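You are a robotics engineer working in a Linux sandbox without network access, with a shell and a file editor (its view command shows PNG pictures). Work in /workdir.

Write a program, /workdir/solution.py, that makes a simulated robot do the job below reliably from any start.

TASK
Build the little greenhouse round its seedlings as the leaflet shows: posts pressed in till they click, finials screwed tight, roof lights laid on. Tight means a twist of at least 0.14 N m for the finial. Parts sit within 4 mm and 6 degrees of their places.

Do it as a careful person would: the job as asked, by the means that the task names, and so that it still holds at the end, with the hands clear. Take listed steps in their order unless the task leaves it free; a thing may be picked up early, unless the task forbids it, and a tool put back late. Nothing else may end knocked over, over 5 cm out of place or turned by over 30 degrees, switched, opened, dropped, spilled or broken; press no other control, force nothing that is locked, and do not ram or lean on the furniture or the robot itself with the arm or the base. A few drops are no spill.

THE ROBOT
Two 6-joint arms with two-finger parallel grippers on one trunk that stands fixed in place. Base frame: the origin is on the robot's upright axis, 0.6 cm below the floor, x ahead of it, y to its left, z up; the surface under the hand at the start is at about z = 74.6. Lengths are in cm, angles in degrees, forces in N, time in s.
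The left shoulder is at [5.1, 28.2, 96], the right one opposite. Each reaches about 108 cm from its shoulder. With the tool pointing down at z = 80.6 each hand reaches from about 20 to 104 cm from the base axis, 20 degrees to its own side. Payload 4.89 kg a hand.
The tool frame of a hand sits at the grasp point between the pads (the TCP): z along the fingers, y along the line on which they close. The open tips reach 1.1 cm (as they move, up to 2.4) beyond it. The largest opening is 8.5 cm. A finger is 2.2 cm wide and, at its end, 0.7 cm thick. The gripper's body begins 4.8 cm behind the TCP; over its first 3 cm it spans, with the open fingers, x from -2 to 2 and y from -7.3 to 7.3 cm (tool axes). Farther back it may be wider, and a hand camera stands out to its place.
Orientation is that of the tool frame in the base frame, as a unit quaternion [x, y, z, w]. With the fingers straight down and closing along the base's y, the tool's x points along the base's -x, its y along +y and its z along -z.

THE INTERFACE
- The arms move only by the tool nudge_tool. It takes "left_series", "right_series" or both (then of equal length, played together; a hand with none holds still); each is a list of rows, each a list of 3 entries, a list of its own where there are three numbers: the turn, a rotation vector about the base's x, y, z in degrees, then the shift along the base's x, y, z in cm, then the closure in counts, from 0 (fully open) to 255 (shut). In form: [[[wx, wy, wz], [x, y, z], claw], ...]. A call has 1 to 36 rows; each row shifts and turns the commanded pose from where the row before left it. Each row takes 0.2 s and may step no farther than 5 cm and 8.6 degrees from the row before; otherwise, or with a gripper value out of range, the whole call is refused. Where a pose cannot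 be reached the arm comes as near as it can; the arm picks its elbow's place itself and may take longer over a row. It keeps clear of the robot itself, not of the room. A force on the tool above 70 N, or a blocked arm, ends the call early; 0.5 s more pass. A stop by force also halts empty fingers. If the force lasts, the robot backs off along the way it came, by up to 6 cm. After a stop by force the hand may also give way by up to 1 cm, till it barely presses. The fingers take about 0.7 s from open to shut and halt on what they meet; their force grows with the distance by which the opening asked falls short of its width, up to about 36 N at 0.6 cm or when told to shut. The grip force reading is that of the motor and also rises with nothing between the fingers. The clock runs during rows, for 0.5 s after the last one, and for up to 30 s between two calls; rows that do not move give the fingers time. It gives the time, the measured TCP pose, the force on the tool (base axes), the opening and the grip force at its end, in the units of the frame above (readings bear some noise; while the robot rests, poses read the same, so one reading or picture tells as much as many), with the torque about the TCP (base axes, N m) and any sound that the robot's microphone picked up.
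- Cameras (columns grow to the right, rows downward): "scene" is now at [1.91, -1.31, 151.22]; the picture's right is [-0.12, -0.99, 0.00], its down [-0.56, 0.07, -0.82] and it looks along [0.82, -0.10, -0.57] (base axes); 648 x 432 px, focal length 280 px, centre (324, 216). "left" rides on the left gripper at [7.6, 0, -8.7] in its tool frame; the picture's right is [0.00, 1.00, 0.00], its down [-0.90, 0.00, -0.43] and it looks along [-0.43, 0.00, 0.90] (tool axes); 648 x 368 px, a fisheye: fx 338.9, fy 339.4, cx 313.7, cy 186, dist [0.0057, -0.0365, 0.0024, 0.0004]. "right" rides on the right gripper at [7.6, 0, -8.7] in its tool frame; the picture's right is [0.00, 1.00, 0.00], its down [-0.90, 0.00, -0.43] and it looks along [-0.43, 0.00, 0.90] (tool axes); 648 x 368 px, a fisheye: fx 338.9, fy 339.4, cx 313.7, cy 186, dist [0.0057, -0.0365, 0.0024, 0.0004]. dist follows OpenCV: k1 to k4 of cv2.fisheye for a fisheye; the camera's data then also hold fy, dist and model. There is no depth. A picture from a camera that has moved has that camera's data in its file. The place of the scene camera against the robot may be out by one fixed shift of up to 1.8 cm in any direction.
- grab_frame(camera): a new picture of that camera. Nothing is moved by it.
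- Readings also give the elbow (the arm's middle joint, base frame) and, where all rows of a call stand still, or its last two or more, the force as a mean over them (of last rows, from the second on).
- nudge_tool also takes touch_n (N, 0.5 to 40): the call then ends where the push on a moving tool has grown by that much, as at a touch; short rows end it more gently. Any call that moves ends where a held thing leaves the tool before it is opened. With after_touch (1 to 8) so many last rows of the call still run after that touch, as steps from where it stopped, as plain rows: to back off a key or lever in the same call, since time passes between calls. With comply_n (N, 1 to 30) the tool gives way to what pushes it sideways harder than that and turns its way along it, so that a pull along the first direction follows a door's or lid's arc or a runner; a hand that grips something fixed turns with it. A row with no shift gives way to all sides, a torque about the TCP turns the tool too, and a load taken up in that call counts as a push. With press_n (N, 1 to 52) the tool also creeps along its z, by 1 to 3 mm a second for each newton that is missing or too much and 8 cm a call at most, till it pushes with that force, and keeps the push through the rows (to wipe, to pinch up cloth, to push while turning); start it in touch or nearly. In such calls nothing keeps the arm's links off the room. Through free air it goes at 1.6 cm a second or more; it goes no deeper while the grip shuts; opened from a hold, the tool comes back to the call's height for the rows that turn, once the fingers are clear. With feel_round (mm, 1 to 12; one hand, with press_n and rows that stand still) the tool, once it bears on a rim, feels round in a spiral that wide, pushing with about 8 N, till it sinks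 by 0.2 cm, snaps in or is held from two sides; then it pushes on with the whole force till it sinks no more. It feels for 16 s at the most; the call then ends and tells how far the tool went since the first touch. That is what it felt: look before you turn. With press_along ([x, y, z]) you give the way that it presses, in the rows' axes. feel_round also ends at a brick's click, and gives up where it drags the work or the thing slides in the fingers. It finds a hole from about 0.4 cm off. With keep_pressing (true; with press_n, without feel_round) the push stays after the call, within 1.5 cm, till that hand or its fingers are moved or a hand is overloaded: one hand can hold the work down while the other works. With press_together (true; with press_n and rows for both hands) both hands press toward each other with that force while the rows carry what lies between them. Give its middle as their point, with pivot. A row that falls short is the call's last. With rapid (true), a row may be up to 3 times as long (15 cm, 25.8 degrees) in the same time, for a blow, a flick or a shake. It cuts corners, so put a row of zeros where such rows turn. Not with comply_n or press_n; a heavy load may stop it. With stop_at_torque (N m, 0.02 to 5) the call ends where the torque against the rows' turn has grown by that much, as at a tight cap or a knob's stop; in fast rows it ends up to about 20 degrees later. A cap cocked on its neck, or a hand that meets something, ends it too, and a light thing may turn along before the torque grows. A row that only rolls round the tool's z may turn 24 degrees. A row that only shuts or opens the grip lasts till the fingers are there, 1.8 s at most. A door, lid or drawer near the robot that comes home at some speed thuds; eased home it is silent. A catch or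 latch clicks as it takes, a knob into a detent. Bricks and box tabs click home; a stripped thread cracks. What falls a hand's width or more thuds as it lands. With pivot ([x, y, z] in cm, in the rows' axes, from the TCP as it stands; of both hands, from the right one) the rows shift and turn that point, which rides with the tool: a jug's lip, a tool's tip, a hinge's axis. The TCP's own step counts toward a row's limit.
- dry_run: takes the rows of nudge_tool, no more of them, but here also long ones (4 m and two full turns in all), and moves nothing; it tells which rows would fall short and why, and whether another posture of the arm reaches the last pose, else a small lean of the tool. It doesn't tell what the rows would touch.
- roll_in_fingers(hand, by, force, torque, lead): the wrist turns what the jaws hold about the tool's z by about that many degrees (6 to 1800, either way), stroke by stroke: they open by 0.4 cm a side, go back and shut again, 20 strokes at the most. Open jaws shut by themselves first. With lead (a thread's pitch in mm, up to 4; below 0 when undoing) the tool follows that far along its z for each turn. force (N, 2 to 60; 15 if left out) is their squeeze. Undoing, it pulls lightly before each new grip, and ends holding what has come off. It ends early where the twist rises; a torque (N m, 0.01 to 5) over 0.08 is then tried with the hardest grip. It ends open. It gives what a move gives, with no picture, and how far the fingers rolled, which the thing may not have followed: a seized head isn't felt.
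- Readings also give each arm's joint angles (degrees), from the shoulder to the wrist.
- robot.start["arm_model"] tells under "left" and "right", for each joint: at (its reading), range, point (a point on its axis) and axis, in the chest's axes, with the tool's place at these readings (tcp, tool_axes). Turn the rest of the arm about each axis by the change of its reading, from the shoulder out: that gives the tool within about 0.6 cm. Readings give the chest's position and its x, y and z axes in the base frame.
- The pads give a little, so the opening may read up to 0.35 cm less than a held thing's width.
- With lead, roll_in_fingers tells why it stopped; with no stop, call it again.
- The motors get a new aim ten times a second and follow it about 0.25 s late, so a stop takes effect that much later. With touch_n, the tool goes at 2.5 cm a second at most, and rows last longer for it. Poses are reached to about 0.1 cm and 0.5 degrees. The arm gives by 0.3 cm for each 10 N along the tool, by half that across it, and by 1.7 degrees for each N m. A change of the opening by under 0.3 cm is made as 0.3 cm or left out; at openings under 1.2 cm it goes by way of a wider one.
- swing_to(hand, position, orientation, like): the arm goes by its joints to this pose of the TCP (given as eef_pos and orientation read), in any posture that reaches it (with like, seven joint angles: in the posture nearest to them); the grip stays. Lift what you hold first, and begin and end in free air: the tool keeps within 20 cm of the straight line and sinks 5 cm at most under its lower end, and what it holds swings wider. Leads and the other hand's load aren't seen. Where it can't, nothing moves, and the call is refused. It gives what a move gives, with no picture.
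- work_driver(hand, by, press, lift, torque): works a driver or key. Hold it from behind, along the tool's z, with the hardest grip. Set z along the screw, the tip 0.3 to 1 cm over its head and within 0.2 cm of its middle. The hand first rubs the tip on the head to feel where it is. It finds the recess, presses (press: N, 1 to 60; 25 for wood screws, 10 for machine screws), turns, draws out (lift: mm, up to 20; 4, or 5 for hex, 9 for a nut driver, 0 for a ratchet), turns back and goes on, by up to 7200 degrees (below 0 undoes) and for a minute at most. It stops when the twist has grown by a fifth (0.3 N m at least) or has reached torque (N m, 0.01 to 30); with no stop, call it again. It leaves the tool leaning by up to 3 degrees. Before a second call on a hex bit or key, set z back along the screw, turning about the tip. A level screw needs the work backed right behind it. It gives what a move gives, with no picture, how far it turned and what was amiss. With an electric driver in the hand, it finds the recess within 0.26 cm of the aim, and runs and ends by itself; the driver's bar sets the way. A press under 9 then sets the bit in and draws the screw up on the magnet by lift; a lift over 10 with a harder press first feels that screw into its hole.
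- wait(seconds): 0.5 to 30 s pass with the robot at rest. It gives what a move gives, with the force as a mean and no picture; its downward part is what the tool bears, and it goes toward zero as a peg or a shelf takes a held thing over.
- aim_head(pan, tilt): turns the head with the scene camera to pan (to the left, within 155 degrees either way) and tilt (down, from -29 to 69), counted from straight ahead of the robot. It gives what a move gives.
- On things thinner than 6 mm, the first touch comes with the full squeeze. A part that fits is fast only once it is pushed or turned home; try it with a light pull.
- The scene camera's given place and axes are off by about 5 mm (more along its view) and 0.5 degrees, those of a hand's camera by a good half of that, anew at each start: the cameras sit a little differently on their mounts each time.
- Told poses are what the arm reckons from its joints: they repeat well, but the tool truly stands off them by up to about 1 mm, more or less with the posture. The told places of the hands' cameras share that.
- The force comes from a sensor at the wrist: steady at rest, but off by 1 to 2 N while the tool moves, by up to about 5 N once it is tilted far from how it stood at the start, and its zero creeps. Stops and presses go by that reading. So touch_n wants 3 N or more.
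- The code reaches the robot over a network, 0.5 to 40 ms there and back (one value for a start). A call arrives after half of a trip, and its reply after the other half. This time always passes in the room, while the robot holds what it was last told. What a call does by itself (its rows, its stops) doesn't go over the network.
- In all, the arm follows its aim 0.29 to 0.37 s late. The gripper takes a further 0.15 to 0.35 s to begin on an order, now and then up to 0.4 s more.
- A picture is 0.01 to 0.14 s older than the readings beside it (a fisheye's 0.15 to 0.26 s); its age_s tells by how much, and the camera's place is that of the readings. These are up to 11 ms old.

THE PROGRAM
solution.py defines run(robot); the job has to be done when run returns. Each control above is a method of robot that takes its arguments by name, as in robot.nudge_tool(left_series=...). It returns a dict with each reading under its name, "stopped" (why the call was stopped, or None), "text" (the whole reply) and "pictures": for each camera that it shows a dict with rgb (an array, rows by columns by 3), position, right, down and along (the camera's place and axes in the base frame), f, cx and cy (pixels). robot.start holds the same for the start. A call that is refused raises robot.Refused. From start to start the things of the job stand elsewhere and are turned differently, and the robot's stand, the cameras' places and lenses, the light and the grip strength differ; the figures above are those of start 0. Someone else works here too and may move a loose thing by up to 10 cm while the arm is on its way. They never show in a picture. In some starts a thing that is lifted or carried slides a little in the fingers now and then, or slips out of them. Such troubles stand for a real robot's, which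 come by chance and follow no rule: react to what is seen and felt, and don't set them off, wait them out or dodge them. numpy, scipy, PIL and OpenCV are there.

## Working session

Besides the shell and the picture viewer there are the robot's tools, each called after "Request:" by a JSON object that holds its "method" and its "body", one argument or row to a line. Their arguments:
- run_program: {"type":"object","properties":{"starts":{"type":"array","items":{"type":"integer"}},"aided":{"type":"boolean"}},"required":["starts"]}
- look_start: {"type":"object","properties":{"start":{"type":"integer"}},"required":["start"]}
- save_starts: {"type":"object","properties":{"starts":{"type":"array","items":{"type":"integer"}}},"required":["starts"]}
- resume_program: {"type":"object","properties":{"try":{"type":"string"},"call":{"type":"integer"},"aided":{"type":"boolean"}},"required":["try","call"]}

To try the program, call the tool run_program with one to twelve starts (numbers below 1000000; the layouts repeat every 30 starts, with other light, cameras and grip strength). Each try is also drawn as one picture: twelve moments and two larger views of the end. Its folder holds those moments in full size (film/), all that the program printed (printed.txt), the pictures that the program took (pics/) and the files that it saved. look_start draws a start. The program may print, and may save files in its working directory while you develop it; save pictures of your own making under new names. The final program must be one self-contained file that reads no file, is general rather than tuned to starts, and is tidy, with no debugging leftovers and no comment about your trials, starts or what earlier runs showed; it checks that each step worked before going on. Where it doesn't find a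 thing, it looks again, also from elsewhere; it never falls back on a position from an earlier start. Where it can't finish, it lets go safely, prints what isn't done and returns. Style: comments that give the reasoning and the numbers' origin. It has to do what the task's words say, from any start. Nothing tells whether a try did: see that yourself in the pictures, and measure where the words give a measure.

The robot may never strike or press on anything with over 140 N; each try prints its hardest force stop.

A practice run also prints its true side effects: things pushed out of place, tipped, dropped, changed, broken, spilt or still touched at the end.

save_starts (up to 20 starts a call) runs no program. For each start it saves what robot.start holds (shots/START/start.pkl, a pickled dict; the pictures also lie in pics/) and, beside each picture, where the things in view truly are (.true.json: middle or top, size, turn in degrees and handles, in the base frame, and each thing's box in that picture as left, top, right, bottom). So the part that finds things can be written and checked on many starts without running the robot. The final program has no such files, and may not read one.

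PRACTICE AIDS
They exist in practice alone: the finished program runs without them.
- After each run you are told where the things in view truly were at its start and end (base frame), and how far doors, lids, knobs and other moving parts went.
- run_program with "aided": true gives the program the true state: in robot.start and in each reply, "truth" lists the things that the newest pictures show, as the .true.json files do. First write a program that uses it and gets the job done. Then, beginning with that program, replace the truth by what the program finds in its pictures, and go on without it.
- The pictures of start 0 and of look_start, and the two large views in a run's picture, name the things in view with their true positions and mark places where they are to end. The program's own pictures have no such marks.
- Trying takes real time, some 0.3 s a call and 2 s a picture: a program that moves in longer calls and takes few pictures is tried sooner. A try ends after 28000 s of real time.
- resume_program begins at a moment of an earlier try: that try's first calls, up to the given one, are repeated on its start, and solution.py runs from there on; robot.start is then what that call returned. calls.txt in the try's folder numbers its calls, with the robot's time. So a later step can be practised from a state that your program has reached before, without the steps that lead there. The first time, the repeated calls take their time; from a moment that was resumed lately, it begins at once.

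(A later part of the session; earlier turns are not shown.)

View /workdir/view/m.png

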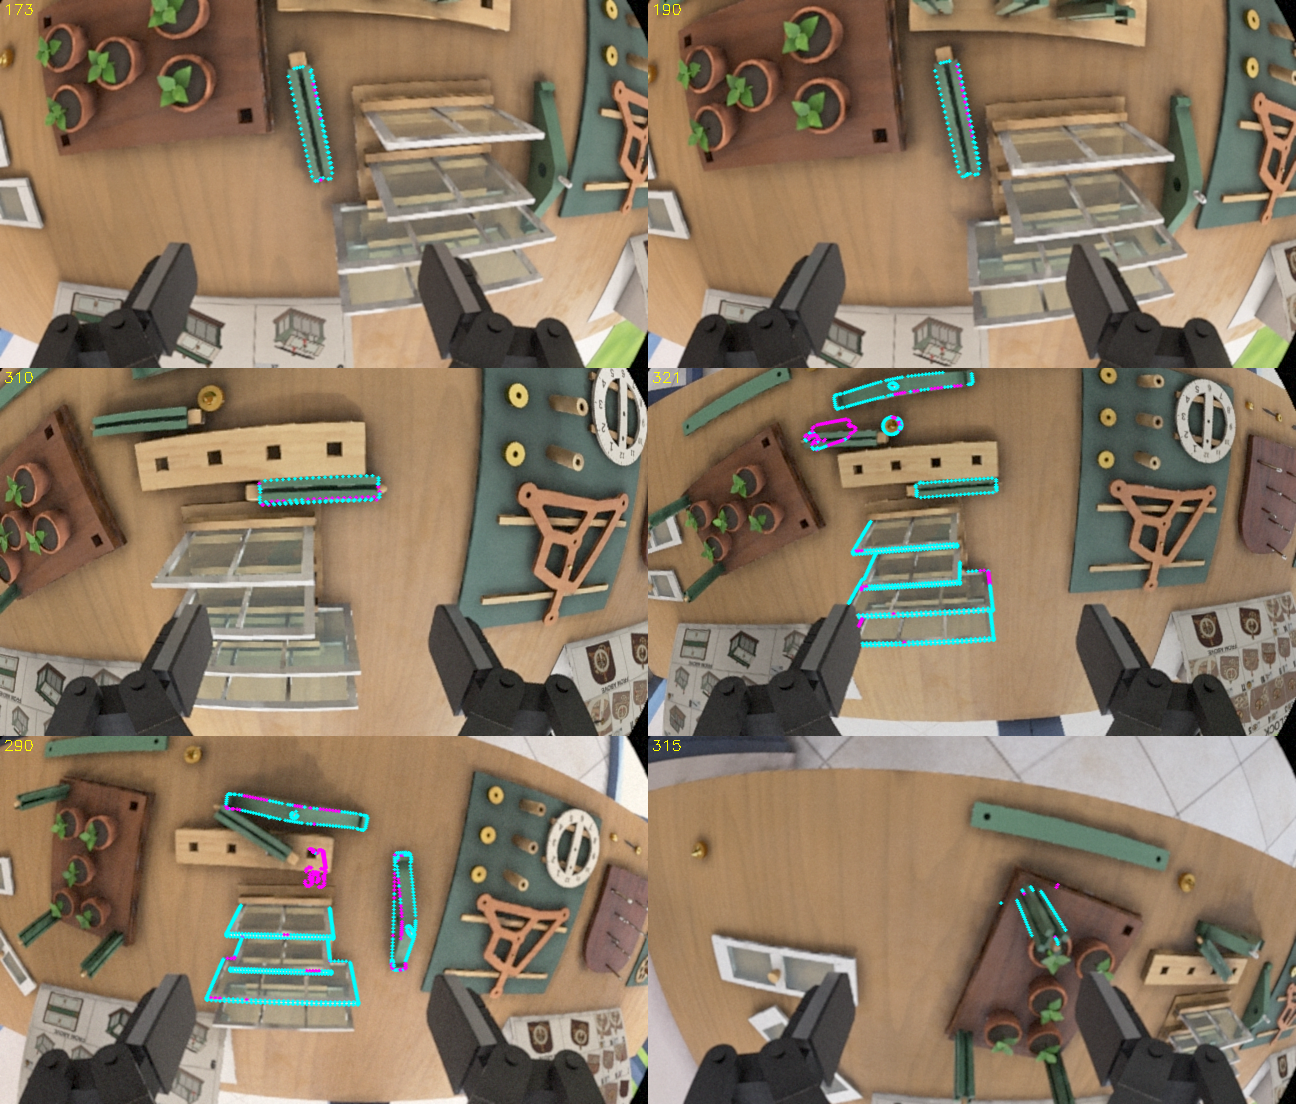

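```bash
cd /workdir && wc -l src/*.py && cat src/70_job.py
```

```text
   15 src/00_head.py
  100 src/10_geometry.py
  142 src/20_shapes.py
  175 src/30_edges.py
   64 src/35_fallen.py
  194 src/40_search.py
  165 src/50_arm.py
  369 src/60_plan.py
  522 src/70_job.py
 1746 total

# ---------------------------------------------------------------- the job

KIT = ['beam', 'pane rack', 'post rack'] + 2 * ['gable'] + 2 * ['roof light'] + 5 * ['pot'] + 2 * ['finial']


class Builder:
    def __init__(self, robot):
        self.scene = Scene()
        self.hands = {name: Hand(robot, name) for name in SIDES}
        self.busy, self.house = 'left', None
        self.lost = None    # a thing that has to be found again before the work goes on
        self.homes = {}     # where things stood before they were slid
        self.outlooks = itertools.cycle(((0, 0), (6, -12), (-6, 12)))
        self.to_do = {kind: list(places) for kind, places in STEPS.items()}

    # ---- getting about

    def travel(self, hand, goal):
        """Goes up, across and down, as low as leaves 2 cm round the hand and its load."""
        points = gripper_points(hand.width, max(hand.width, 8.5 * (1 - hand.closure / 255)))
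        if hand.load:
            points = np.vstack([points, apply(hand.load.local, hand.load.shape.rim)])
        things, start, goal = self.scene.others(hand), hand.T, within_reach(hand.side, goal)
        best = -np.inf, None
        for rise, back in sorted(itertools.product(range(0, 27, 3), (0, 8, 16)), key=sum):
            top = min(start[2, 3], goal[2, 3]) + rise
            ends = [within_reach(hand.side, raised(T, max(0, top - T[2, 3]))) for T in (start, goal)]
            way = [ends[0], *[upright(-back) @ T for T in ends if back], ends[1]]
            least = min(room_round(things, hand.side, T, points)
                        for a, b in zip(way, way[1:]) for T in between(hand.side, a, b, 2))
            best = max(best, (least, way), key=lambda b: b[0])
            if least > 2:
                break
        if best[0] < 0.1:
            raise Trouble('there is no free way')
        hand.move(*best[1], goal)

    def park(self, hand):
        self.travel(hand, parked(hand.side))

    def use(self, name):
        """The hand of that name, with the other one out of its way."""
        if self.busy != name:
            self.park(self.hands['left' if name == 'right' else 'right'])
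            self.busy = name
        return self.hands[name]

    def look_at(self, target, distance, name):
        hand = self.use(name)
        for tilt in range(0, 41, 5):
            # The part of the picture that the fingers leave free is centred 14 degrees off the tool's axis.
            T = pose(target, (0, -tilt, 0)) @ DOWN @ pose((0.24 * distance - 7.7, 0, 8.6 - 0.97 * distance))
            while apply(inv(self.scene.table.T), posture(hand.side, T)[2])[:, 1].min() < 8:
                T = upright(y=1) @ T
            if posture(hand.side, T)[0] < 79:
                break
        while room_round(self.scene.things[1:], hand.side, T, gripper_points(8.5, 8.5)) < 2:
            T = raised(T, 1)
        hand.closure = 0
        self.travel(hand, T)
        return hand.look()

    # ---- finding the things

    def look_all_over(self):
        """Pictures of the whole table, each time from somewhat other places."""
        rounds = {'right': ((14, 26), (42, 26), (40, 58), (16, 58)), 'left': ((14, 98), (38, 98), (38, 66), (16, 66))}
        corner = self.scene.table.T @ upright(*next(self.outlooks))
        return [self.look_at(apply(corner, (x, y, 0)), 44, name) for name in rounds for x, y in rounds[name]]

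    def survey(self):
        scene = self.scene = Scene()
        views, self.busy = [], 'left'
        for x, y in ((60, 22), (52, 28), (70, 20)):
            for hand in self.hands.values():
                hand.move(raised(hand.T, max(0, 104 - hand.T[2, 3])), upright(x, y * hand.side, 110) @ DOWN)
                views.append(hand.look())
            if scene.find_table(views, 74.6):
                break
        else:
            raise Trouble('the table is not seen')
        views += self.look_all_over()
        self.house = scene.add('plinth', views, height=0.8)
        if not self.house:
            raise Trouble('the plinth is not seen')
        scene.find_table(views, self.house.T[2, 3])
        scene.calibrate(views)
        scene.find_bystanders(views)
        missing = [kind for kind in KIT if not scene.add(kind, views)]
        if missing:
            views += self.look_all_over()
        for kind in missing:
            if not scene.add(kind, views):
                raise Trouble(f'a {kind} is not seen')
        scene.calibrate(views)

    def play_of(self, thing):
        """How far off a thing is likely to be. What doesn't stand on the table top may also lean."""
        lean = 0.6 * bool(thing.parent or thing.T[2, 3] > self.scene.level + 0.4)
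        return np.array([0.15, 0.15, 0.03 * (thing is self.house), lean, lean, 0.75])

    def track(self, thing, views):
        if not self.scene.follow(thing, views, self.play_of(thing)):
            self.lost = thing
            raise Trouble(f'the {thing.kind} is not where it was')

    def look_round(self, thing, distance):
        centre = self.scene.area(thing, 1)[0]
        name = 'left' if centre[1] > 0 else 'right'
        return [self.look_at(centre + (x * distance, y, 0), distance, name) for x, y in ((0, 0), (-0.2, 12), (0.15, -12))]

    def search(self, thing, views):
        """Looks for a thing near where it was, then all over the table; a closer look has to bear out the find."""
        scene, before = self.scene, thing.T
        for within in (18, None):
            for seek in (scene.seek, scene.seek_fallen)[:1 + (thing.kind in STEPS)]:
                close = seek(thing, views, within) and self.look_round(thing, 24 + thing.shape.radius)
                if close and seek(thing, close, 3):
                    if thing.kind in STEPS:
                        bed_down(scene, thing)
                        tell_ends(scene, thing, close)
                    return True
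                thing.T = before
            views = within and self.look_all_over()

    def find_again(self, thing):
        """Looks from three sides at where a thing was, and measures all that stands there."""
        scene, views = self.scene, self.look_round(thing, 44)
        near = [t for t in scene.others(thing) if norm((t.middle - thing.middle)[:2]) < 18
                and t.kind in HANDLING and t.parent is not self.house]

        def gone(t):
            lean = 2 * self.play_of(t)[3]
            return not scene.follow(t, views, (0.15, 0.15, 0 if t.parent else 0.1 * lean, lean, lean, 1))

        # From this far off, a toppled finial looks like a standing one.
        missing, rack = [t for t in [*near, thing] if gone(t) or t is thing and t.kind == 'finial'], thing.parent
        for other in missing:
            if other is not thing and not other.parent:
                scene.seek(other, views, 12)    # it may only be hidden, and will be looked for in its turn
        if thing not in missing or rack and set(family(rack, scene.things)[1:]) <= set(missing) and self.search(rack, views):
            return
        thing.attach(None)
        if not self.search(thing, views):
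            thing.attach(rack)
            raise Trouble(f'a {thing.kind} is not seen')

    # ---- handling

    def grasp(self, part, carry):
        """Shuts the fingers on a part, and returns the hand."""
        hand, grasp, width = self.use(carry.arm), carry.take_turn @ carry.grasp.T, carry.grasp.width
        before = part.T @ grasp
        way_out = unit((0, 0, 1) - before[2, 1] * before[:3, 1])     # upward between the pads
        part.tried.append(carry.choice)
        hand.ask_for(width + 1.4)
        self.travel(hand, pose(8 * way_out) @ before)
        # The part may be moved while the hand is on its way, so it looks again just before going in.
        for _ in range(2):
            self.track(part, [hand.look()])
            goal = part.T @ grasp
            if norm((goal - before)[:3, 3]) > 0.8:
                raise Trouble(f'the {part.kind} has moved')
            hand.move(within_reach(hand.side, pose(APPROACH * way_out) @ goal))
        self.lost = part
        if not hand.feel(goal, 0.4):
            hand.settle(goal, within=0.08)
        if norm((hand.T - goal)[:3, 3]) > 0.5:
            hand.move(pose(4 * way_out) @ hand.T)
            raise Trouble(f'the arm meets something on its way to the {part.kind}')
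        hand.open_to(0)
        if abs(hand.width - width) > min(0.35, width / 2):
            self.let_go(hand)
            raise Trouble(f'the fingers have missed the {part.kind}')
        self.lost = None
        return hand

    def pick_up(self, part, carry):
        hand = self.grasp(part, carry)
        start, rack = hand.origin = part.T @ carry.take_turn, part.parent
        # The pads centre the part between them and square it with their faces.
        off = inv(hand.T) @ start @ carry.grasp.T
        part.parent, hand.load = hand, part
        part.local = hand.grip = pose(off[:3, 3] * (1, 0, 1), turn_of(off) * (0, 1, 0)) @ inv(carry.grasp.T)
        # A part that leans in its rack is straightened, or it would jam there and take the rack along.
        straight = upright(*part.T[:3, 3], yaw_of(part.T)) @ inv(part.local) if part.kind in RACKED and not part.toppled else hand.T
        # A pane that sits wrong in the house has to be drawn out of its grooves.
        lift = APPROACH if rack else max(APPROACH, HANDLING[part.kind].entry + 1)
        hand.move(straight, within_reach(hand.side, raised(straight, lift)), step=1.5)
        return hand

    def let_go(self, hand, parent=None):
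        if hand.load:
            hand.load.attach(parent)
        hand.load = hand.origin = None
        if hand.closure == 255:
            hand.open_to(hand.width + 1)
        hand.move(within_reach(hand.side, raised(hand.T, APPROACH)), step=1.5)

    def put_down(self, hand, spot, parent=None):
        part = hand.load
        goal = spot @ inv(part.local)
        self.travel(hand, raised(goal, 3))
        hand.settle(within_reach(hand.side, raised(goal, 2.5)), within=0.1)
        hand.feel(raised(goal, 0.5), 0.5) or hand.feel(raised(goal, -0.5))
        self.let_go(hand, parent)
        part.T = spot

    def recover(self):
        """After a step that failed: frees the hand, and finds what has got lost."""
        hand = self.hands[self.busy]
        part, origin = hand.load, hand.origin
        if part:
            hand.order('wait', seconds=0.5)     # by now emptied fingers have shut
            if hand.empty or not origin:
                self.lost = part
                self.let_go(hand)
                if origin and norm((part.T - origin[0])[:2, 3]) < 2:
                    part.parent, part.T = origin[1], origin[0]
                elif origin:
                    part.T = upright(*part.T[:2, 3], self.scene.level, yaw_of(part.T))
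            else:
                self.put_down(hand, *origin)
        if self.lost:
            self.find_again(self.lost)
            self.lost = None

    def persist(self, step, *args):
        for tries_left in reversed(range(6)):
            try:
                self.recover()
                return step(*args)
            except Trouble as trouble:
                print(f'{trouble}; {"trying again" if tries_left else "giving up"}')
                if not tries_left:
                    raise GivenUp(trouble) from None

    # ---- making room and bringing things within reach

    def drag(self, part):
        """Draws a fallen part out of a spot where the fingers don't fit beside it."""
        self.lost = part
        plan = part.toppled and drag_for(self.scene, part)
        if not plan:
            raise Trouble(f'the {part.kind} cannot be brought within reach')
        arm, start, end = plan
        hand = self.use(arm)
        hand.ask_for(0)
        self.travel(hand, raised(start, 3))
        hand.settle(raised(start, 1.5), within=0.1)
        hand.feel(raised(start, -0.8))
        hand.play(between(hand.side, hand.T, end @ inv(start) @ hand.T, 0.3), press_n=4, press_along=[0, 0, -1])
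        hand.move(raised(hand.T, APPROACH), step=1.5)

    def set_aside(self, part, site, places, avoid):
        spot, fallen = spare_place(self.scene, part, site, places, avoid), part.toppled
        if spot is None:
            self.drag(part)
        else:
            carry = Carry(self.scene, part, part.T, spot, busy=self.busy)
            self.put_down(self.pick_up(part, carry), spot @ carry.put_turn)
            if not part.toppled:
                part.T = upright(*spot[:2, 3], self.scene.level, yaw_of(part.T))
        if fallen:      # it may have rolled, or fallen over again
            self.lost = part
            self.recover()

    def slide(self, thing, handle, site):
        """Slides the plinth or the pane rack over the table, after clearing its way."""
        if site is None:
            raise Trouble(f'there is no room to move the {thing.kind}')
        if np.allclose(site, thing.T):
            return
        met, swept = in_the_way(self.scene, thing, site)
        for part in met:
            self.persist(self.set_aside, part, site if thing is self.house else self.house.T, STEPS[part.kind], swept)
        carry = Carry(self.scene, handle, handle.T, site @ inv(thing.T) @ handle.T, slide=True, busy=self.busy)
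        if carry.cost == np.inf:
            raise Trouble(f'there is no room to take hold of the {thing.kind}')
        hand = self.grasp(handle, carry)
        self.homes.setdefault(thing, thing.T)
        thing.attach(hand)
        hand.load = thing
        blocked = hand.feel(site @ inv(thing.local), 0.5, 15)
        self.let_go(hand)
        self.find_again(thing)
        if blocked or norm((thing.T - site)[:3, 3]) > 1.2 or abs(yaw_of(inv(site) @ thing.T)) > 6:
            raise Trouble(f'the {thing.kind} does not slide')

    def place_plinth(self):
        self.slide(self.house, self.house, building_site(self.scene, self.house))

    def clear_site(self):
        """Sets aside, while there is room to take them, the parts that the frame would stand in the way of."""
        for part in [t for t in self.scene.things if t.kind in STEPS and not t.parent]:
            now, later = (Carry(scene, part, part.T, part.T).cost
                          for scene in (self.scene, in_its_turn(self.scene, part.kind, self.house.T)))
            if later > now + 3:
                with contextlib.suppress(GivenUp):      # it may yet be got at when its turn comes
                    self.persist(self.set_aside, part, self.house.T, STEPS[part.kind], footprint(self.scene, [self.house]))

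    def place_rack(self, kind, places):
        spare = self.stock('short pane')
        racked = [pane for pane in spare if pane.parent]
        if not racked or not all(pane.parent for pane in self.stock(kind)):
            return
        handle = min(racked, key=lambda pane: pane.local[1, 3])
        rack = handle.parent
        home = self.homes.get(rack, rack.T)
        self.slide(rack, handle, rack_site(self.scene, handle, home, self.stock(kind), self.house.T @ places, len(spare) == 1))

    # ---- building

    def stock(self, kind):
        return [t for t in self.scene.all(kind) if t.parent is not self.house]

    def measure(self, hand, gauged=False):
        """One picture shows both the house and the held part, so the camera's errors drop out."""
        view, part, here = hand.look(), hand.load, hand.T
        part.local = hand.grip
        # A part can only pivot between the pads and slide along them, which its weight makes it do downward.
        pads = here @ upright(z=1.3)
        pads[:3, 0] = unit(np.cross(pads[:3, 1], (0, 0, 1)))
        pads[:3, 2] = np.cross(pads[:3, 0], pads[:3, 1])
        sag, sags = (0.01, ()) if gauged else (0.12, (0.35, 0.7, 1.05))
        # A pane is held far off its middle; a finial has to stay on the tool's axis.
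        pivot = 2.5 if 'pane' in part.kind else 0 if part.kind == 'finial' else 1
        if not self.scene.follow(part, [view], (0.1, 0.04, sag, 0.15, pivot, 0.15), pads, sags):
            raise Trouble(f'the {part.kind} has slid in the fingers')
        if not self.scene.follow(self.house, [view], (0.15, 0.15, 0, 0, 0, 0.75)):
            # Close up, the play between the roof's parts can spoil the match.
            hand.move(within_reach(hand.side, raised(here, 12)))
            self.track(self.house, [hand.look()])
            hand.move(here, step=2)

    def insert(self, hand, place):
        """Lowers the held part into its place, till it is felt to have gone all the way."""
        part = hand.load
        entry, pane = HANDLING[part.kind].entry, 'pane' in part.kind
        gauged = part.kind not in ('pot', 'roof light')                 # these two have play to spare
        rest = {'finial': 0.77, 'pot': 0.6}.get(part.kind, 0.3)         # a finial's thread takes it 0.6 above home
        way_in = unit(place[:3, 2] + (0, 0, 1))                         # a roof light has to pass the beam
        foot = part.shape.corners[part.shape.corners[:, 2] < 0.1]

        def goal(height, lean=np.eye(4)):
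            return within_reach(hand.side, self.house.T @ pose(height * way_in) @ place @ lean @ inv(part.local))

        def height():
            return (part.T - self.house.T @ place)[2, 3]

        self.travel(hand, goal(entry + 3))
        for _ in range(3):
            self.measure(hand)
            if gauged:
                # The camera looks along the way that parts slide in the fingers. So the part is first stood
                # on the rim beside its place: that tells how low it hangs, and how far it has to go.
                beside = upright(y=0.68) @ dipped(part, 0, 0.8 * pane)
                hand.move(goal(entry + 1.4, beside), step=1.5)
                if hand.feel(goal(entry - 0.6, beside)):
                    log('gauge', part.kind, height() - entry - beside[2, 3])
                    part.T = raised(part.T, entry + beside[2, 3] - height())
                    hand.grip = part.local
            # A gable would hide both its posts from the camera if it were right over them.
            hand.move(goal(entry + 0.6, upright(y=2.4 * (part.kind == 'gable'))), step=1.5)
            self.measure(hand, gauged)
            hand.settle(goal(entry + 0.4), apply(part.local, foot))
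            if pane:
                # A pane has 1 mm of play along its length. So the corner that is seen dips into its groove
                # with room to spare, and is pushed lightly home there before the other one comes down.
                hand.move(goal(entry + 0.25, dipped(part, -0.17, 0.8)))
                if not hand.feel(goal(entry - 0.4, dipped(part, -0.17, 0.8))) or height() < entry + 0.25:
                    hand.move(goal(entry - 0.4, dipped(part, 0.1, 0.8)))
                    hand.feel(goal(entry - 0.5, dipped(part, 0.1, 0)))
                    if not hand.feel(goal(entry - 0.8)) or height() < entry - 0.3:
                        hand.feel(goal(0.5), 0.5, 8)
            elif not hand.feel(goal(entry - 0.6)):
                hand.feel(goal(-0.5))
            # A firmer push gets past chamfers and friction; failing that, the hand feels round for the way in.
            # A pane that stands on a post would only pivot in the fingers.
            for _ in range(0 if pane and height() > entry - 0.3 else 3):
                before = height()
                log('height', height())
                if before > 0.3:
                    hand.feel(goal(-0.8), 0.3, 10)
                if before - height() < 0.15:
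                    break
            if height() > rest and not pane:
                hand.play([hand.T] * 2, press_n=8, feel_round=3, press_along=[0, 0, -1])
                hand.move(raised(hand.T, 0.5))      # takes off the 8 N that the arm has given way to
                hand.feel(raised(hand.T, -entry - 0.8), 0.2, 6)
            log('height', height())
            if height() < rest + 0.3 * (not gauged):
                return
            hand.move(goal(entry + 3), step=1.5)
        raise Trouble(f'the {part.kind} does not go in')

    def press_home(self, hand):
        for force in (22, 32, 40):
            if 'snap' not in hand.sounds and not hand.feel(raised(hand.T, -3.5), 0.25, force):
                break       # it gives way in the fingers
        if 'snap' not in hand.sounds:
            hand.move(within_reach(hand.side, raised(hand.T, APPROACH)), step=1)
            raise Trouble('the post does not click')

    def screw_tight(self, hand):
        """The thread has six turns of 1 mm, so a twist that rises before five are done means a jam."""
        part, start, turns = hand.load, hand.T, 0
        hand.load = None    # the fingers open between the strokes
        for _ in range(6):
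            # 0.2 N m leaves the wrist sensor's error of 0.03 well above the 0.14 asked for.
            reply = hand.order('roll_in_fingers', hand=hand.name, by=800, force=20, torque=0.2, lead=1)
            turns += reply['fingers rolled'] / 360
            tight = 'torque asked for' in str(reply['stopped'])
            if hand.width < 1.6:    # the bare stud is 0.6 cm thick
                hand.open_to(3)
                hand.load, hand.origin = part, None
                raise Trouble('the finial has fallen off')
            hand.ask_for(hand.width)
            if tight:
                break
            hand.settle(raised(start, 0.15 - 0.1 * min(turns, 6)), within=0.08)
        if not (tight and turns > 5):
            for _ in range(4):
                if hand.order('roll_in_fingers', hand=hand.name, by=-900, force=30, lead=-1)['stopped']:
                    break
            hand.open_to(0)
        hand.load = part
        if not (tight and turns > 5):
            raise Trouble('the finial does not screw tight')

    def inspect(self, hand, part, place):
        """Looks from the side, where a part that rides up at one end shows it; in doubt, from more sides."""
        views = []
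        for offset in ((0, 15 * hand.side, 0), (-12, 0, 0), (0, -15 * hand.side, 0)):
            part.local = place
            views.append(self.look_at(part.middle + offset, 27, hand.name))
            self.scene.follow(self.house, views, self.play_of(self.house))
            log('inspect', part.kind)
            seen = self.scene.follow(part, views, (0.05, 0.05, 0.15, 0.5, 1, 0.3), part.T)
            off = apply(part.local, part.shape.corners) - apply(place, part.shape.corners)
            # A pot can only ride up on its seat's rim, 1.2 cm high; other parts even on a gable's lip, 0.65 cm high.
            ledge = 1.2 if part.kind == 'pot' else 0.65
            if seen and norm(off.mean(0)) < 0.56 * ledge and norm(off, axis=1).max() < 0.92 * ledge:
                part.local = place
                return
        part.attach(None)
        self.lost = part
        raise Trouble(f'the {part.kind} does not sit right')

    def install(self, kind, place):
        def best():
            goal, parts = self.house.T @ place, self.stock(kind)
            astray = [part for part in parts if part.toppled or norm((part.T - goal)[:2, 3]) < 2.5]
            return min(((Carry(self.scene, part, part.T, goal, building=True, busy=self.busy), part)
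                        for part in astray or parts), key=lambda pair: pair[0].cost)

        carry, part = best()
        for _ in range(4):      # to make room round it, to turn it, to stand it up, and to bring it nearer
            if carry.cost == np.inf and not part.parent:
                first = first_to_move(self.scene, part)
                places = [place] if first is part else STEPS[first.kind]
                self.set_aside(first, self.house.T, places, footprint(self.scene, [self.house]))
                carry, part = best()
        if carry.cost == np.inf:
            self.lost = part
            raise Trouble(f'the {kind} cannot be brought to its place')
        hand = self.pick_up(part, carry)
        hand.sounds = ''
        self.insert(hand, place @ carry.put_turn)
        if kind == 'post':
            self.press_home(hand)
        if kind == 'finial':
            self.screw_tight(hand)
        self.let_go(hand, self.house)
        part.local = place
        if kind not in ('post', 'finial'):
            self.inspect(hand, part, place)

    def build(self):
        self.persist(self.survey)
        self.persist(self.place_plinth)
        for kind, places in self.to_do.items():
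            if kind == 'post':
                self.clear_site()
            if kind != 'pot':
                # The far places come first: nothing is in front of them yet, and the rack may still be turned.
                places.sort(key=lambda place: -norm((self.house.T @ place)[:3, 3] - arm_base(1)))
            while places:
                if 'pane' in kind:
                    self.persist(self.place_rack, kind, np.array(places))
                self.persist(self.install, kind, places[0])
                del places[0]

    def finish(self):
        """Puts down what a hand may still hold, and takes the hands clear."""
        hand = self.hands[self.busy]
        with contextlib.suppress(Trouble):
            self.recover()
        with contextlib.suppress(Trouble):
            if hand.load:
                hand.feel(raised(hand.T, -30), 0.5)
                self.let_go(hand)
        with contextlib.suppress(Trouble):
            self.park(hand)


def dipped(pane, shift, rise):
    """A pane shifted along its length, with its hind corner raised."""
    half = pane.shape.corners[:, 0].max()
    return pose((half + shift, 0, 0), (0, np.degrees(rise / (2 * half)), 0)) @ upright(-half)


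def run(robot):
    builder = Builder(robot)
    try:
        builder.build()
        print('The greenhouse is built.')
    except GivenUp as trouble:
        left = ', '.join(f'{len(places)} x {kind}' for kind, places in builder.to_do.items() if places)
        print(f'Not finished, since {trouble}. Still to be fitted: {left}.')
    builder.finish()
```

```bash
cd /workdir && cat src/60_plan.py
```

```text
# ---------------------------------------------------------------- planning

class Grasp:
    """The tool's pose against a part, the part's width there, and whether it can be fitted when so held."""

    def __init__(self, T, width, tilt, builds):
        self.T, self.width, self.tilt, self.builds = T, width, tilt, builds


def pinches(low, bite, spots, tilts=(0, 10, 20, 30), rest=np.eye(4), builds=True):
    """Grasps from above, for a part that has the pose `rest` on the table.

    low:   the height that the finger tips go down to.
    bite:  how far above the tips it is pinched.
    spots: where it can be pinched: x, y, the side that the camera is on, and its width there.
    tilts: how far the hand may lean toward that side.
    """
    grasps = []
    for (x, y, yaw, width), tilt in itertools.product(spots, tilts):
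        T, tip = upright(x, y, 0, yaw + 180) @ pose(turn=(0, -tilt, 0)) @ DOWN, tip_reach(width)
        # As the hand leans, a shallow pinch moves toward the pads' lower corner.
        T[:2, 3] -= T[:2, :3] @ (max(0, 1.1 - bite) * np.clip(tilt / 30, -1, 1), 0, tip - bite)
        T[2, 3] = low + abs(T[2, :3]) @ (1.1, 0, tip)
        grasps.append(Grasp(inv(rest) @ T, width, tilt, builds))
    return grasps


class Handling:
    """How a kind of part is held.

    folds: how many turns about its upright leave it looking the same.
    entry: how far it slides down into its place.
    """

    def __init__(self, folds, entry, grasps):
        self.entry, self.grasps, self.rests = entry, grasps, []
        self.turns = np.array([upright(yaw=360 * k / folds) for k in range(folds)])

    def lying(self, rest, lows, width, builds, along=(0,)):
        """Adds how it lies when toppled, top toward -x. The hand leans that way to take it, and the
        other way to stand it up; held otherwise, it can only be laid down elsewhere."""
        self.rests = [upright(yaw=yaw) @ rest for yaw in range(0, 360, 45)]
        self.grasps += pinches(lows[0], 0.55, [(0, 0, 0, width)], (-40, -50), rest, builds)
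        for low, x in itertools.product(lows, along):
            self.grasps += pinches(low, 0.55, [(x, 0, yaw, width) for yaw in (0, 180)], (0, 20, 40), rest, False)
        return self


# Long parts are pinched off their middle, so that the camera, 7.7 cm to the side, sees one end go in.
FAR = (0, 10, 20, 30, 40, 50)           # leaning brings the wrist nearer
ENDWAYS = (0, -10, -18, -25, 10)        # leaning further the other way would hide that end
HANDLING = {
    'plinth': Handling(2, 0, pinches(1.5, 0.5, [(6, 0, yaw, 2) for yaw in (0, 180)] + [
        (9.6, y, yaw, 3.6) for y in (-2.8, 2.8) for yaw in (90, 270)], (0, 10, 20))),
    'pot': Handling(24, 1.2, pinches(2.2, 1.2, [(0, 0, 0, 4.22)], FAR)).lying(
        pose((3.45, 0, 1.47), (0, -79, 0)), (1.4, 2.55), 4.22, True),     # 2.55 clears the plinth
    'post': Handling(4, 1.2, pinches(7, 1.5, [(0, 0, 0, 1.8)])).lying(
        pose((8, 0, 0.9), (0, -90, 0)), (0.3, 1.15), 1.8, True, (-1.4, 0.8, 3, 5.2, 7.4)),
    'long pane': Handling(2, 10, pinches(7, 1.5, [(5.75, 0, 0, 0.4)], ENDWAYS)),
    'short pane': Handling(2, 10, pinches(7, 1.5, [(2.25, 0, 0, 0.4)], ENDWAYS)),
    'gable': Handling(2, 0.8, pinches(1.4, 1.4, [(1.5, 0, 0, 1.8)])
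                      + pinches(1.95, 1.2, [(1.5, 0, 0, 1.8)])).lying(      # 1.95 clears the post rack
        pose((6.35, 0, 0.9), (0, -90, 0)) @ upright(yaw=90), (0.2,), 0.6, False),     # by its stud
    'beam': Handling(2, 1.9, pinches(0.15, 0.4, [(3.2, 0, 0, 2.4)]) + pinches(
        0.3, 0.4, [(x, 0, 0, 2.4) for x in (-10, -6.5, -3.2, 0, 6.5, 10)], (0, 20), builds=False)),
    # A finial is screwed about the tool's axis, so that has to be its own.
    'finial': Handling(24, 0.9, pinches(0.15, 0.45, [(0, 0, 0, 2.2)], FAR[:1])
                       + pinches(0.15, 0.45, [(0, 0, 0, 2.2)], FAR[1:], builds=False)).lying(
        pose((0.67, 0, 1.61), (0, -123, 0)), (0.3, 0.75), 2.2, False),     # 0.75 clears the plinth's foot
    'roof light': Handling(2, 1.2, pinches(1.38, 0.65, [(0, 0, yaw, 1.47) for yaw in range(0, 180, 30)], FAR)),
    # Not a part, but the spot on one where the tips of the shut fingers are set to drag it.
    'spot': Handling(24, 0, pinches(0.2, 0, [(0, 0, 0, 0)], FAR)),
}
# So near the table the hand can't turn a finial all the way up, but let go at 30 degrees it rights itself.
HANDLING['finial'].rests += [upright(yaw=yaw) @ pose((0, 0, 1), (0, -30, 0)) for yaw in range(0, 360, 45)]
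SLOPE = pose((0, 4.38, EAVES + 2.86), (-30, 0, 0)) @ upright(z=-0.6)
# The leaflet's steps: the kind of part, and its places on the plinth.
STEPS = {
    'pot': [upright(x, y, DECK - 1.2) for x, y in SEATS],
    'post': [upright(x, y, DECK) for x, y in SOCKETS],
    'long pane': [upright(0, 6.3 * i, DECK) for i in BOTH],
    'short pane': [upright(9.8 * i, 0, DECK, 90) for i in BOTH],
    'gable': [upright(9.8 * i, 0, EAVES, 90) for i in BOTH],
    'beam': [upright(0, 0, RIDGE)],
    'finial': [upright(9.8 * i, 0, RIDGE + 1) for i in BOTH],
    'roof light': [SLOPE, upright(yaw=180) @ SLOPE],
}
APPROACH = 4.5      # from this far above a grasp the open fingers are clear of any part


def efforts(scene, kind, poses, building=False, spare=0.2):
    """How awkward it is to hold a part at each of these poses, by pose, arm, grasp and turn of the
    part; inf where the arm is too short, or would meet the wall or the other hand."""
    handling = HANDLING[kind]
    poses = np.asarray(poses)[:, None] @ handling.turns
    result = np.full((len(poses), 2, len(handling.grasps), len(handling.turns)), np.inf, np.float32)
    for g, grasp in enumerate(handling.grasps):
        if building and not grasp.builds:
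            continue
        T = raised(poses @ grasp.T, max(APPROACH, handling.entry + 2) if building else APPROACH)
        tilt = np.degrees(np.arccos(np.clip(-T[..., 2, 2], -1, 1)))
        for a, side in enumerate(SIDES.values()):
            stretch, roll, wrist = posture(side, T)
            cost = (tilt / 25) ** 2 + abs(grasp.tilt) / 40 + abs(roll) / 300 + 1.5 * ramp(stretch, 76, 80) ** 2
            cost += not grasp.builds
            cost[(stretch > FULL_STRETCH - spare) | (abs(roll) > 160) | (tilt > 51)
                 | (apply(inv(scene.table.T), wrist)[..., 1].min(-1) < 6)
                 | (norm(wrist[..., :2] - parked(-side)[:2, 3], axis=-1).min(-1) < 17)] = np.inf
            result[:, a, g] = cost
    return result


def crowding(things, side, place, grasp, slack):
    """The cost of having little room round the hand; inf if it would touch."""
    table, *rest = things
    T, points = place @ grasp.T, gripper_points(grasp.width, grasp.width and grasp.width + 2 * slack)
    gap = room_round(rest, side, T, points)
    return np.inf if gap < 0.12 or room_round([table], side, T, points) < 0.1 else 3 * ramp(gap, 1.2, 0) ** 2


def cheapest(costs, extra, most=400):
    """The index with the least cost + extra(index), and that sum. Extras are dear, so few are asked for."""
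    best = None, np.inf
    for flat in np.argsort(costs, axis=None)[:most]:
        index = np.unravel_index(flat, np.shape(costs))
        if costs[index] >= best[1]:
            break
        best = min(best, (index, costs[index] + extra(*index)), key=lambda b: b[1])
    return best


def best_turn(scene, part, T, costs, a, g, slack=0.7):
    """Which turn of a part at T suits arm a and grasp g best, given the efforts, and at what cost."""
    handling, things, side = HANDLING[part.kind], scene.others(part), list(SIDES.values())[a]
    return cheapest(costs[a, g], lambda t: crowding(things, side, T @ handling.turns[t], handling.grasps[g], slack))


class Carry:
    """The best arm and grasp to bring a part from one pose to another; cost is inf if there is none.
    A slide keeps the part's ends as they are, where a carry may swap them."""

    def __init__(self, scene, part, start, end, building=False, slide=False, busy=None):
        handling = HANDLING[part.kind]
        costs = [efforts(scene, part.kind, [start])[0], efforts(scene, part.kind, [end], building)[0]]
        if slide:
            costs = [sum(costs) / 2] * 2
        chosen = {}

        def extra(a, g):
            take = best_turn(scene, part, start, costs[0], a, g)
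            put = take if slide else best_turn(scene, part, end, costs[1], a, g, 0.5)
            chosen[a, g] = take[0], put[0]
            return take[1] + put[1] - least[a, g]

        least = costs[0].min(-1) + costs[1].min(-1)
        # Changing arms takes time, and what has been tried already may fail in the same way again.
        dislike = [[0.7 * (name != busy) + part.tried.count((a, g)) for g in range(len(handling.grasps))]
                   for a, name in enumerate(SIDES)]
        self.choice, self.cost = cheapest(least + dislike, extra)
        if self.choice:
            self.arm, self.grasp = list(SIDES)[self.choice[0]], handling.grasps[self.choice[1]]
            self.take_turn, self.put_turn = (handling.turns[t] for t in chosen[self.choice])


def footprint(scene, things, move=np.eye(4)):
    """Points round the things, just above the table, after this move."""
    points = np.vstack([apply(move @ t.T, t.shape.rim) for t in things])
    points[:, 2] = scene.level + 0.1
    return points


def in_the_way(scene, thing, goal):
    """What a thing would meet if it slid to the goal, or leave without room for the fingers, and the
    points that it sweeps."""
    start, turn = thing.T, yaw_of(inv(thing.T) @ goal)
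    moves = [pose(share * (goal - start)[:3, 3]) @ start @ upright(yaw=share * turn) @ inv(start)
             for share in np.linspace(0, 1, 9)]
    swept = [footprint(scene, family(thing, scene.things), move) for move in moves]
    met = []
    for other in scene.others(thing, scene.table):
        before, least, after = (sideways_gap(other, points) for points in (swept[0], np.vstack(swept), swept[-1]))
        loose = other.kind in STEPS and not other.parent
        # The emptied post rack may stand too close to the pane rack, and may then be nudged a little.
        margin = -1.5 if other.kind == 'post rack' and thing.kind == 'pane rack' else 1
        if least < min(margin, before - 0.05) or loose and after < min(3.2, before - 0.05):
            met.append(other)
    return met, np.vstack(swept)


def sideways_gap(thing, points):
    """The least distance, seen from above, between a thing and the points."""
    hull = ConvexHull(apply(thing.T, thing.shape.corners)[:, :2], qhull_options='QJ').equations
    return (points[:, :2] @ hull[:, :2].T + hull[:, 2]).max(1).min()


def in_its_turn(scene, kind, site):
    """The scene as it will be when the last part of this kind is fitted to the plinth at that site."""
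    kinds = list(STEPS)[:list(STEPS).index(kind) + 1]
    future = scene.without(*[t for t in scene.things if t.kind in kinds[:-1]])
    future.things += [Thing(fitted, site @ place) for fitted in kinds for place in STEPS[fitted]]
    return future


def spare_place(scene, part, site, places, avoid):
    """A free place on the table, off the points to avoid, that a part can be brought to and from
    which it can go on to one of these places on the plinth at that site."""
    handling, racked = HANDLING[part.kind], part.kind in RACKED
    standing = [upright(yaw=yaw) for yaw in range(0, 360 // len(handling.turns), 30)]
    spots = np.array([scene.table.T @ upright(x, y) @ rest for x in np.arange(4, 42, 2) for y in np.arange(10, 116, 2)
                      for rest in standing * (not racked) + handling.rests * bool(racked or part.toppled)])
    if not len(spots):
        return None
    others = scene.others(part, scene.table)

    def room(T):
        stand_in = Thing(part.kind, T)
        foot = footprint(scene, [stand_in])
        near = [t for t in others if norm((t.middle - stand_in.middle)[:2]) < t.shape.radius + part.shape.radius + 4]
        gap = min([sideways_gap(stand_in, avoid)] + [sideways_gap(t, foot) for t in near])
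        return np.inf if gap < 2.5 else 2 * ramp(gap, 5, 2.5)

    spots = spots[[scene.on_table(apply(T, part.shape.corners), 2.5).all() and norm((T - part.T)[:2, 3]) > 1 for T in spots]]
    turned = efforts(scene, part.kind, spots)
    there = turned.min(-1)
    here = efforts(scene, part.kind, [part.T])[0]
    now = np.reshape([best_turn(scene, part, part.T, here, a, g)[1] for a, g in np.ndindex(there[0].shape)], (2, -1))
    later = efforts(scene, part.kind, site @ np.array(places), building=True).min((0, -1))
    if part.toppled and not racked:     # it may have to be stood up on the table before it can go on
        later = np.minimum(later, [20 if grasp.tilt <= -40 else np.inf for grasp in handling.grasps])
    costs = (now + there).min((1, 2)) + (there + later).min((1, 2))
    legs = (now, scene), (later, in_its_turn(scene, part.kind, site))

    def extra(i):
        cost = room(spots[i]) - costs[i]
        for other_end, then in legs:
            if cost < np.inf:
                cost += cheapest(other_end + there[i], lambda a, g: best_turn(
                    then, part, spots[i], turned[i], a, g)[1] - there[i, a, g])[1]
        return cost

    index, _ = cheapest(costs + norm(spots[:, :2, 3] - part.T[:2, 3], axis=1) / 30, extra, 4000)
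    return index and spots[index]


def first_to_move(scene, part):
    """The part itself, unless a loose neighbour leaves no room to take it."""
    foot = footprint(scene, [part])
    near = [t for t in scene.others(part) if t.kind in STEPS and not t.parent and sideways_gap(t, foot) < 5]
    near.sort(key=lambda t: sideways_gap(t, foot))
    if Carry(scene.without(*near), part, part.T, part.T).cost == np.inf:
        return part
    return next((t for t in [part, *near] if Carry(scene, t, t.T, t.T).cost < np.inf), part)


def drag_for(scene, part):
    """The arm, and its first and last pose, to drag a part by its top to where it lies more freely."""
    rest, above = scene.without(part), part.middle + (0, 0, 20)
    top = upright(*above[:2], above[2] - min(20, *cast([part], above, np.array([[0, 0, -1]]))[0]))

    def room(shift):
        feet = [footprint(scene, [part], pose(share * shift)) for share in (0.15, 0.5, 1)]
        free = [min(sideways_gap(t, foot) for t in rest.things[1:]) for foot in feet]
        return min(free) + free[-1] / 3 - 100 * (not scene.on_table(feet[-1], 2).all())

    shift = max((apply(upright(yaw=yaw), (length, 0, 0)) for yaw in range(0, 360, 15) for length in (2.5, 5)), key=room)
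    carry = Carry(rest, Thing('spot', top, shape=part.shape), top, pose(shift) @ top, slide=True)
    if carry.choice:
        start = top @ carry.take_turn @ carry.grasp.T
        return carry.arm, start, pose(shift) @ start


def bed_down(scene, part):
    """A part that is measured as nearly standing or lying on the table does so exactly."""
    handling, corners = HANDLING[part.kind], part.shape.corners
    if part.kind == 'post' and part.toppled:    # its outline hardly tells its roll, but it rests on a face
        part.T = part.T @ upright(yaw=np.degrees(np.arctan2(part.T[2, 1], part.T[2, 0])))
    rests = [upright(z=-corners[:, 2].min()), *handling.rests[:1]]
    rest = max((T @ turn for T in rests for turn in handling.turns), key=lambda T: T[2, :3] @ part.T[2, :3])
    turn = Rotation.align_vectors([(0, 0, 1)], [part.T[:3, :3] @ rest[2, :3]])[0].as_rotvec(degrees=True)
    T = pose((*part.middle[:2], scene.level + apply(rest, part.shape.middle)[2]), turn) @ pose(-part.middle) @ part.T
    if norm(apply(T - part.T, corners), axis=1).mean() < 0.65:
        part.T = T


def tell_ends(scene, part, views):
    """Outlines tell neither the ends of a lying post apart, nor a lying finial from a standing one.
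    The post's pale tenon does, and so does the finial's dark bore."""
    def light(T, points, facing=(1, 0, 0)):
        weights = [max(0.01, unit(apply(inv(T), view.T[:3, 3])) @ facing) ** 2 for view in views]
        return np.average([np.median(view.light(apply(T, points))) for view in views], weights=weights)

    if part.kind == 'post' and part.toppled:
        tenon, beside = (list(itertools.product([0.6], (-y, y), (-0.5, -0.9))) for y in (0.4, 0.9))
        part.T = max(part.T, part.T @ pose((0, 0, 10), (180, 0, 0)), key=lambda T: light(T, tenon) - light(T, beside) / 2)
    if part.kind == 'finial':
        knurl = apply(part.T, (0, 0, 0.8))
        poses = [upright(*knurl[:2], scene.level, yaw) @ HANDLING['finial'].rests[0] for yaw in range(0, 360, 5)]
        bores = [light(T, [(0, 0, 0)], (0, 0, -1)) for T in poses]
        log('ends', min(bores), 5 * np.argmin(bores))
        if min(bores) < 3.85:       # brass doesn't get darker than 4.1, even in shade
            part.T = poses[np.argmin(bores)]
            scene.follow(part, views, (0.15, 0.15, 0, 0, 0, 8), pose(knurl))


def shifts(T, xs, ys, yaws):
    """Poses round this one, and the cost of moving a thing so far."""
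    grid = np.array(list(itertools.product(xs, ys, yaws)))
    poses = np.array([upright(x, y) @ T @ upright(yaw=yaw) for x, y, yaw in grid])
    return poses, norm(grid[:, :2], axis=1) / 3 + abs(grid[:, 2]) / 20 + 2 * grid.any(1)


def best_shift(scene, thing, handle, poses, costs, serves=lambda: True):
    """The best of these poses that a thing can be slid to by its handle, once loose parts are cleared."""
    def extra(i):
        start, cost = thing.T, 0
        if not np.allclose(poses[i], start):
            met, swept = in_the_way(scene, thing, poses[i])
            if not scene.on_table(swept, 1.5).all() or any(t.parent or t.kind not in STEPS for t in met):
                return np.inf
            cost = 4 * len(met) + 6 * max(0, 1 - sideways_gap(scene.all('post rack')[0], swept))
            cost += Carry(scene, handle, handle.T, poses[i] @ inv(start) @ handle.T, slide=True).cost / 3
        thing.T = poses[i]
        good = cost < np.inf and serves()
        thing.T = start
        return cost if good else np.inf

    index, _ = cheapest(costs, extra, 3000)
    return index and poses[index]


def building_site(scene, plinth):
    """Where the plinth has to stand for the arms to reach every place on it, with a little to spare."""
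    sites, costs = shifts(plinth.T, range(-26, 4, 2), range(-10, 26, 2), range(-75, 91, 15))
    for kind, places in STEPS.items():
        parts = [t.T for t in scene.all(kind)]
        take = efforts(scene, kind, parts, spare=0.8).min(-1)
        if kind == 'long pane':
            if not np.isfinite(take).any((1, 2)).all():
                # Their rack will be turned toward the left arm, and sweeps a circle as it goes.
                rack = inv(sites) @ scene.all('pane rack')[0].T[:, 3]
                costs = costs + 8 * (norm(np.maximum(abs(rack[:, :2]) - (11.8, 8.3), 0), axis=1) < 12.8)
            take = np.array([[0], [200]])
        elif kind in ('post', 'short pane'):
            take = np.minimum(take, 200).mean(0)
        else:
            take = np.minimum(take, 4).mean(0)  # these can be stood on the table to change hands
        for place in places[:1] if kind == 'pot' else places:
            put = efforts(scene, kind, sites @ place, building=True, spare=1.1).min(-1)
            costs = costs + (take + put).min((1, 2)) / 2
    return best_shift(scene, plinth, plinth, sites, costs)


def rack_site(scene, handle, home, panes, places, last):
    """Where the pane rack has to be slid, by the pane that serves as its handle, for one of the panes to
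    get to the first of the places. Before the last pane leaves it, it has to be back about at `home`."""
    rack, kind = handle.parent, panes[0].kind
    sites, costs = shifts(home, range(-8, 5), (-6, -4, -2, -1, 0, 1, 2), range(-80, 81, 10))
    sites, costs = np.array([rack.T, *sites]), np.array([-1, *costs])
    off = inv(home) @ sites
    costs[(norm(off[:, :2, 3], axis=1) > 3.2) | (off[:, 0, 0] < np.cos(np.radians(21)))] += np.inf if last else 3
    takes = [efforts(scene, kind, sites @ pane.local, spare=1.1).min(-1) for pane in panes]
    for take, pane in zip(takes, panes):
        take[0] = efforts(scene, kind, [pane.T]).min(-1)    # where it stands, nothing needs to be spared
    puts = efforts(scene, kind, places, building=True).min(-1)
    jobs = np.array([[(take + put).min((1, 2)) for take in takes] for put in puts])
    costs += np.where(jobs[0].min(0) < np.inf, np.minimum(jobs, 25).mean((0, 1)), np.inf)
    return best_shift(scene, rack, handle, sites, costs, lambda: any(
        Carry(scene, pane, pane.T, places[0], building=True).cost < np.inf for pane in panes))
```

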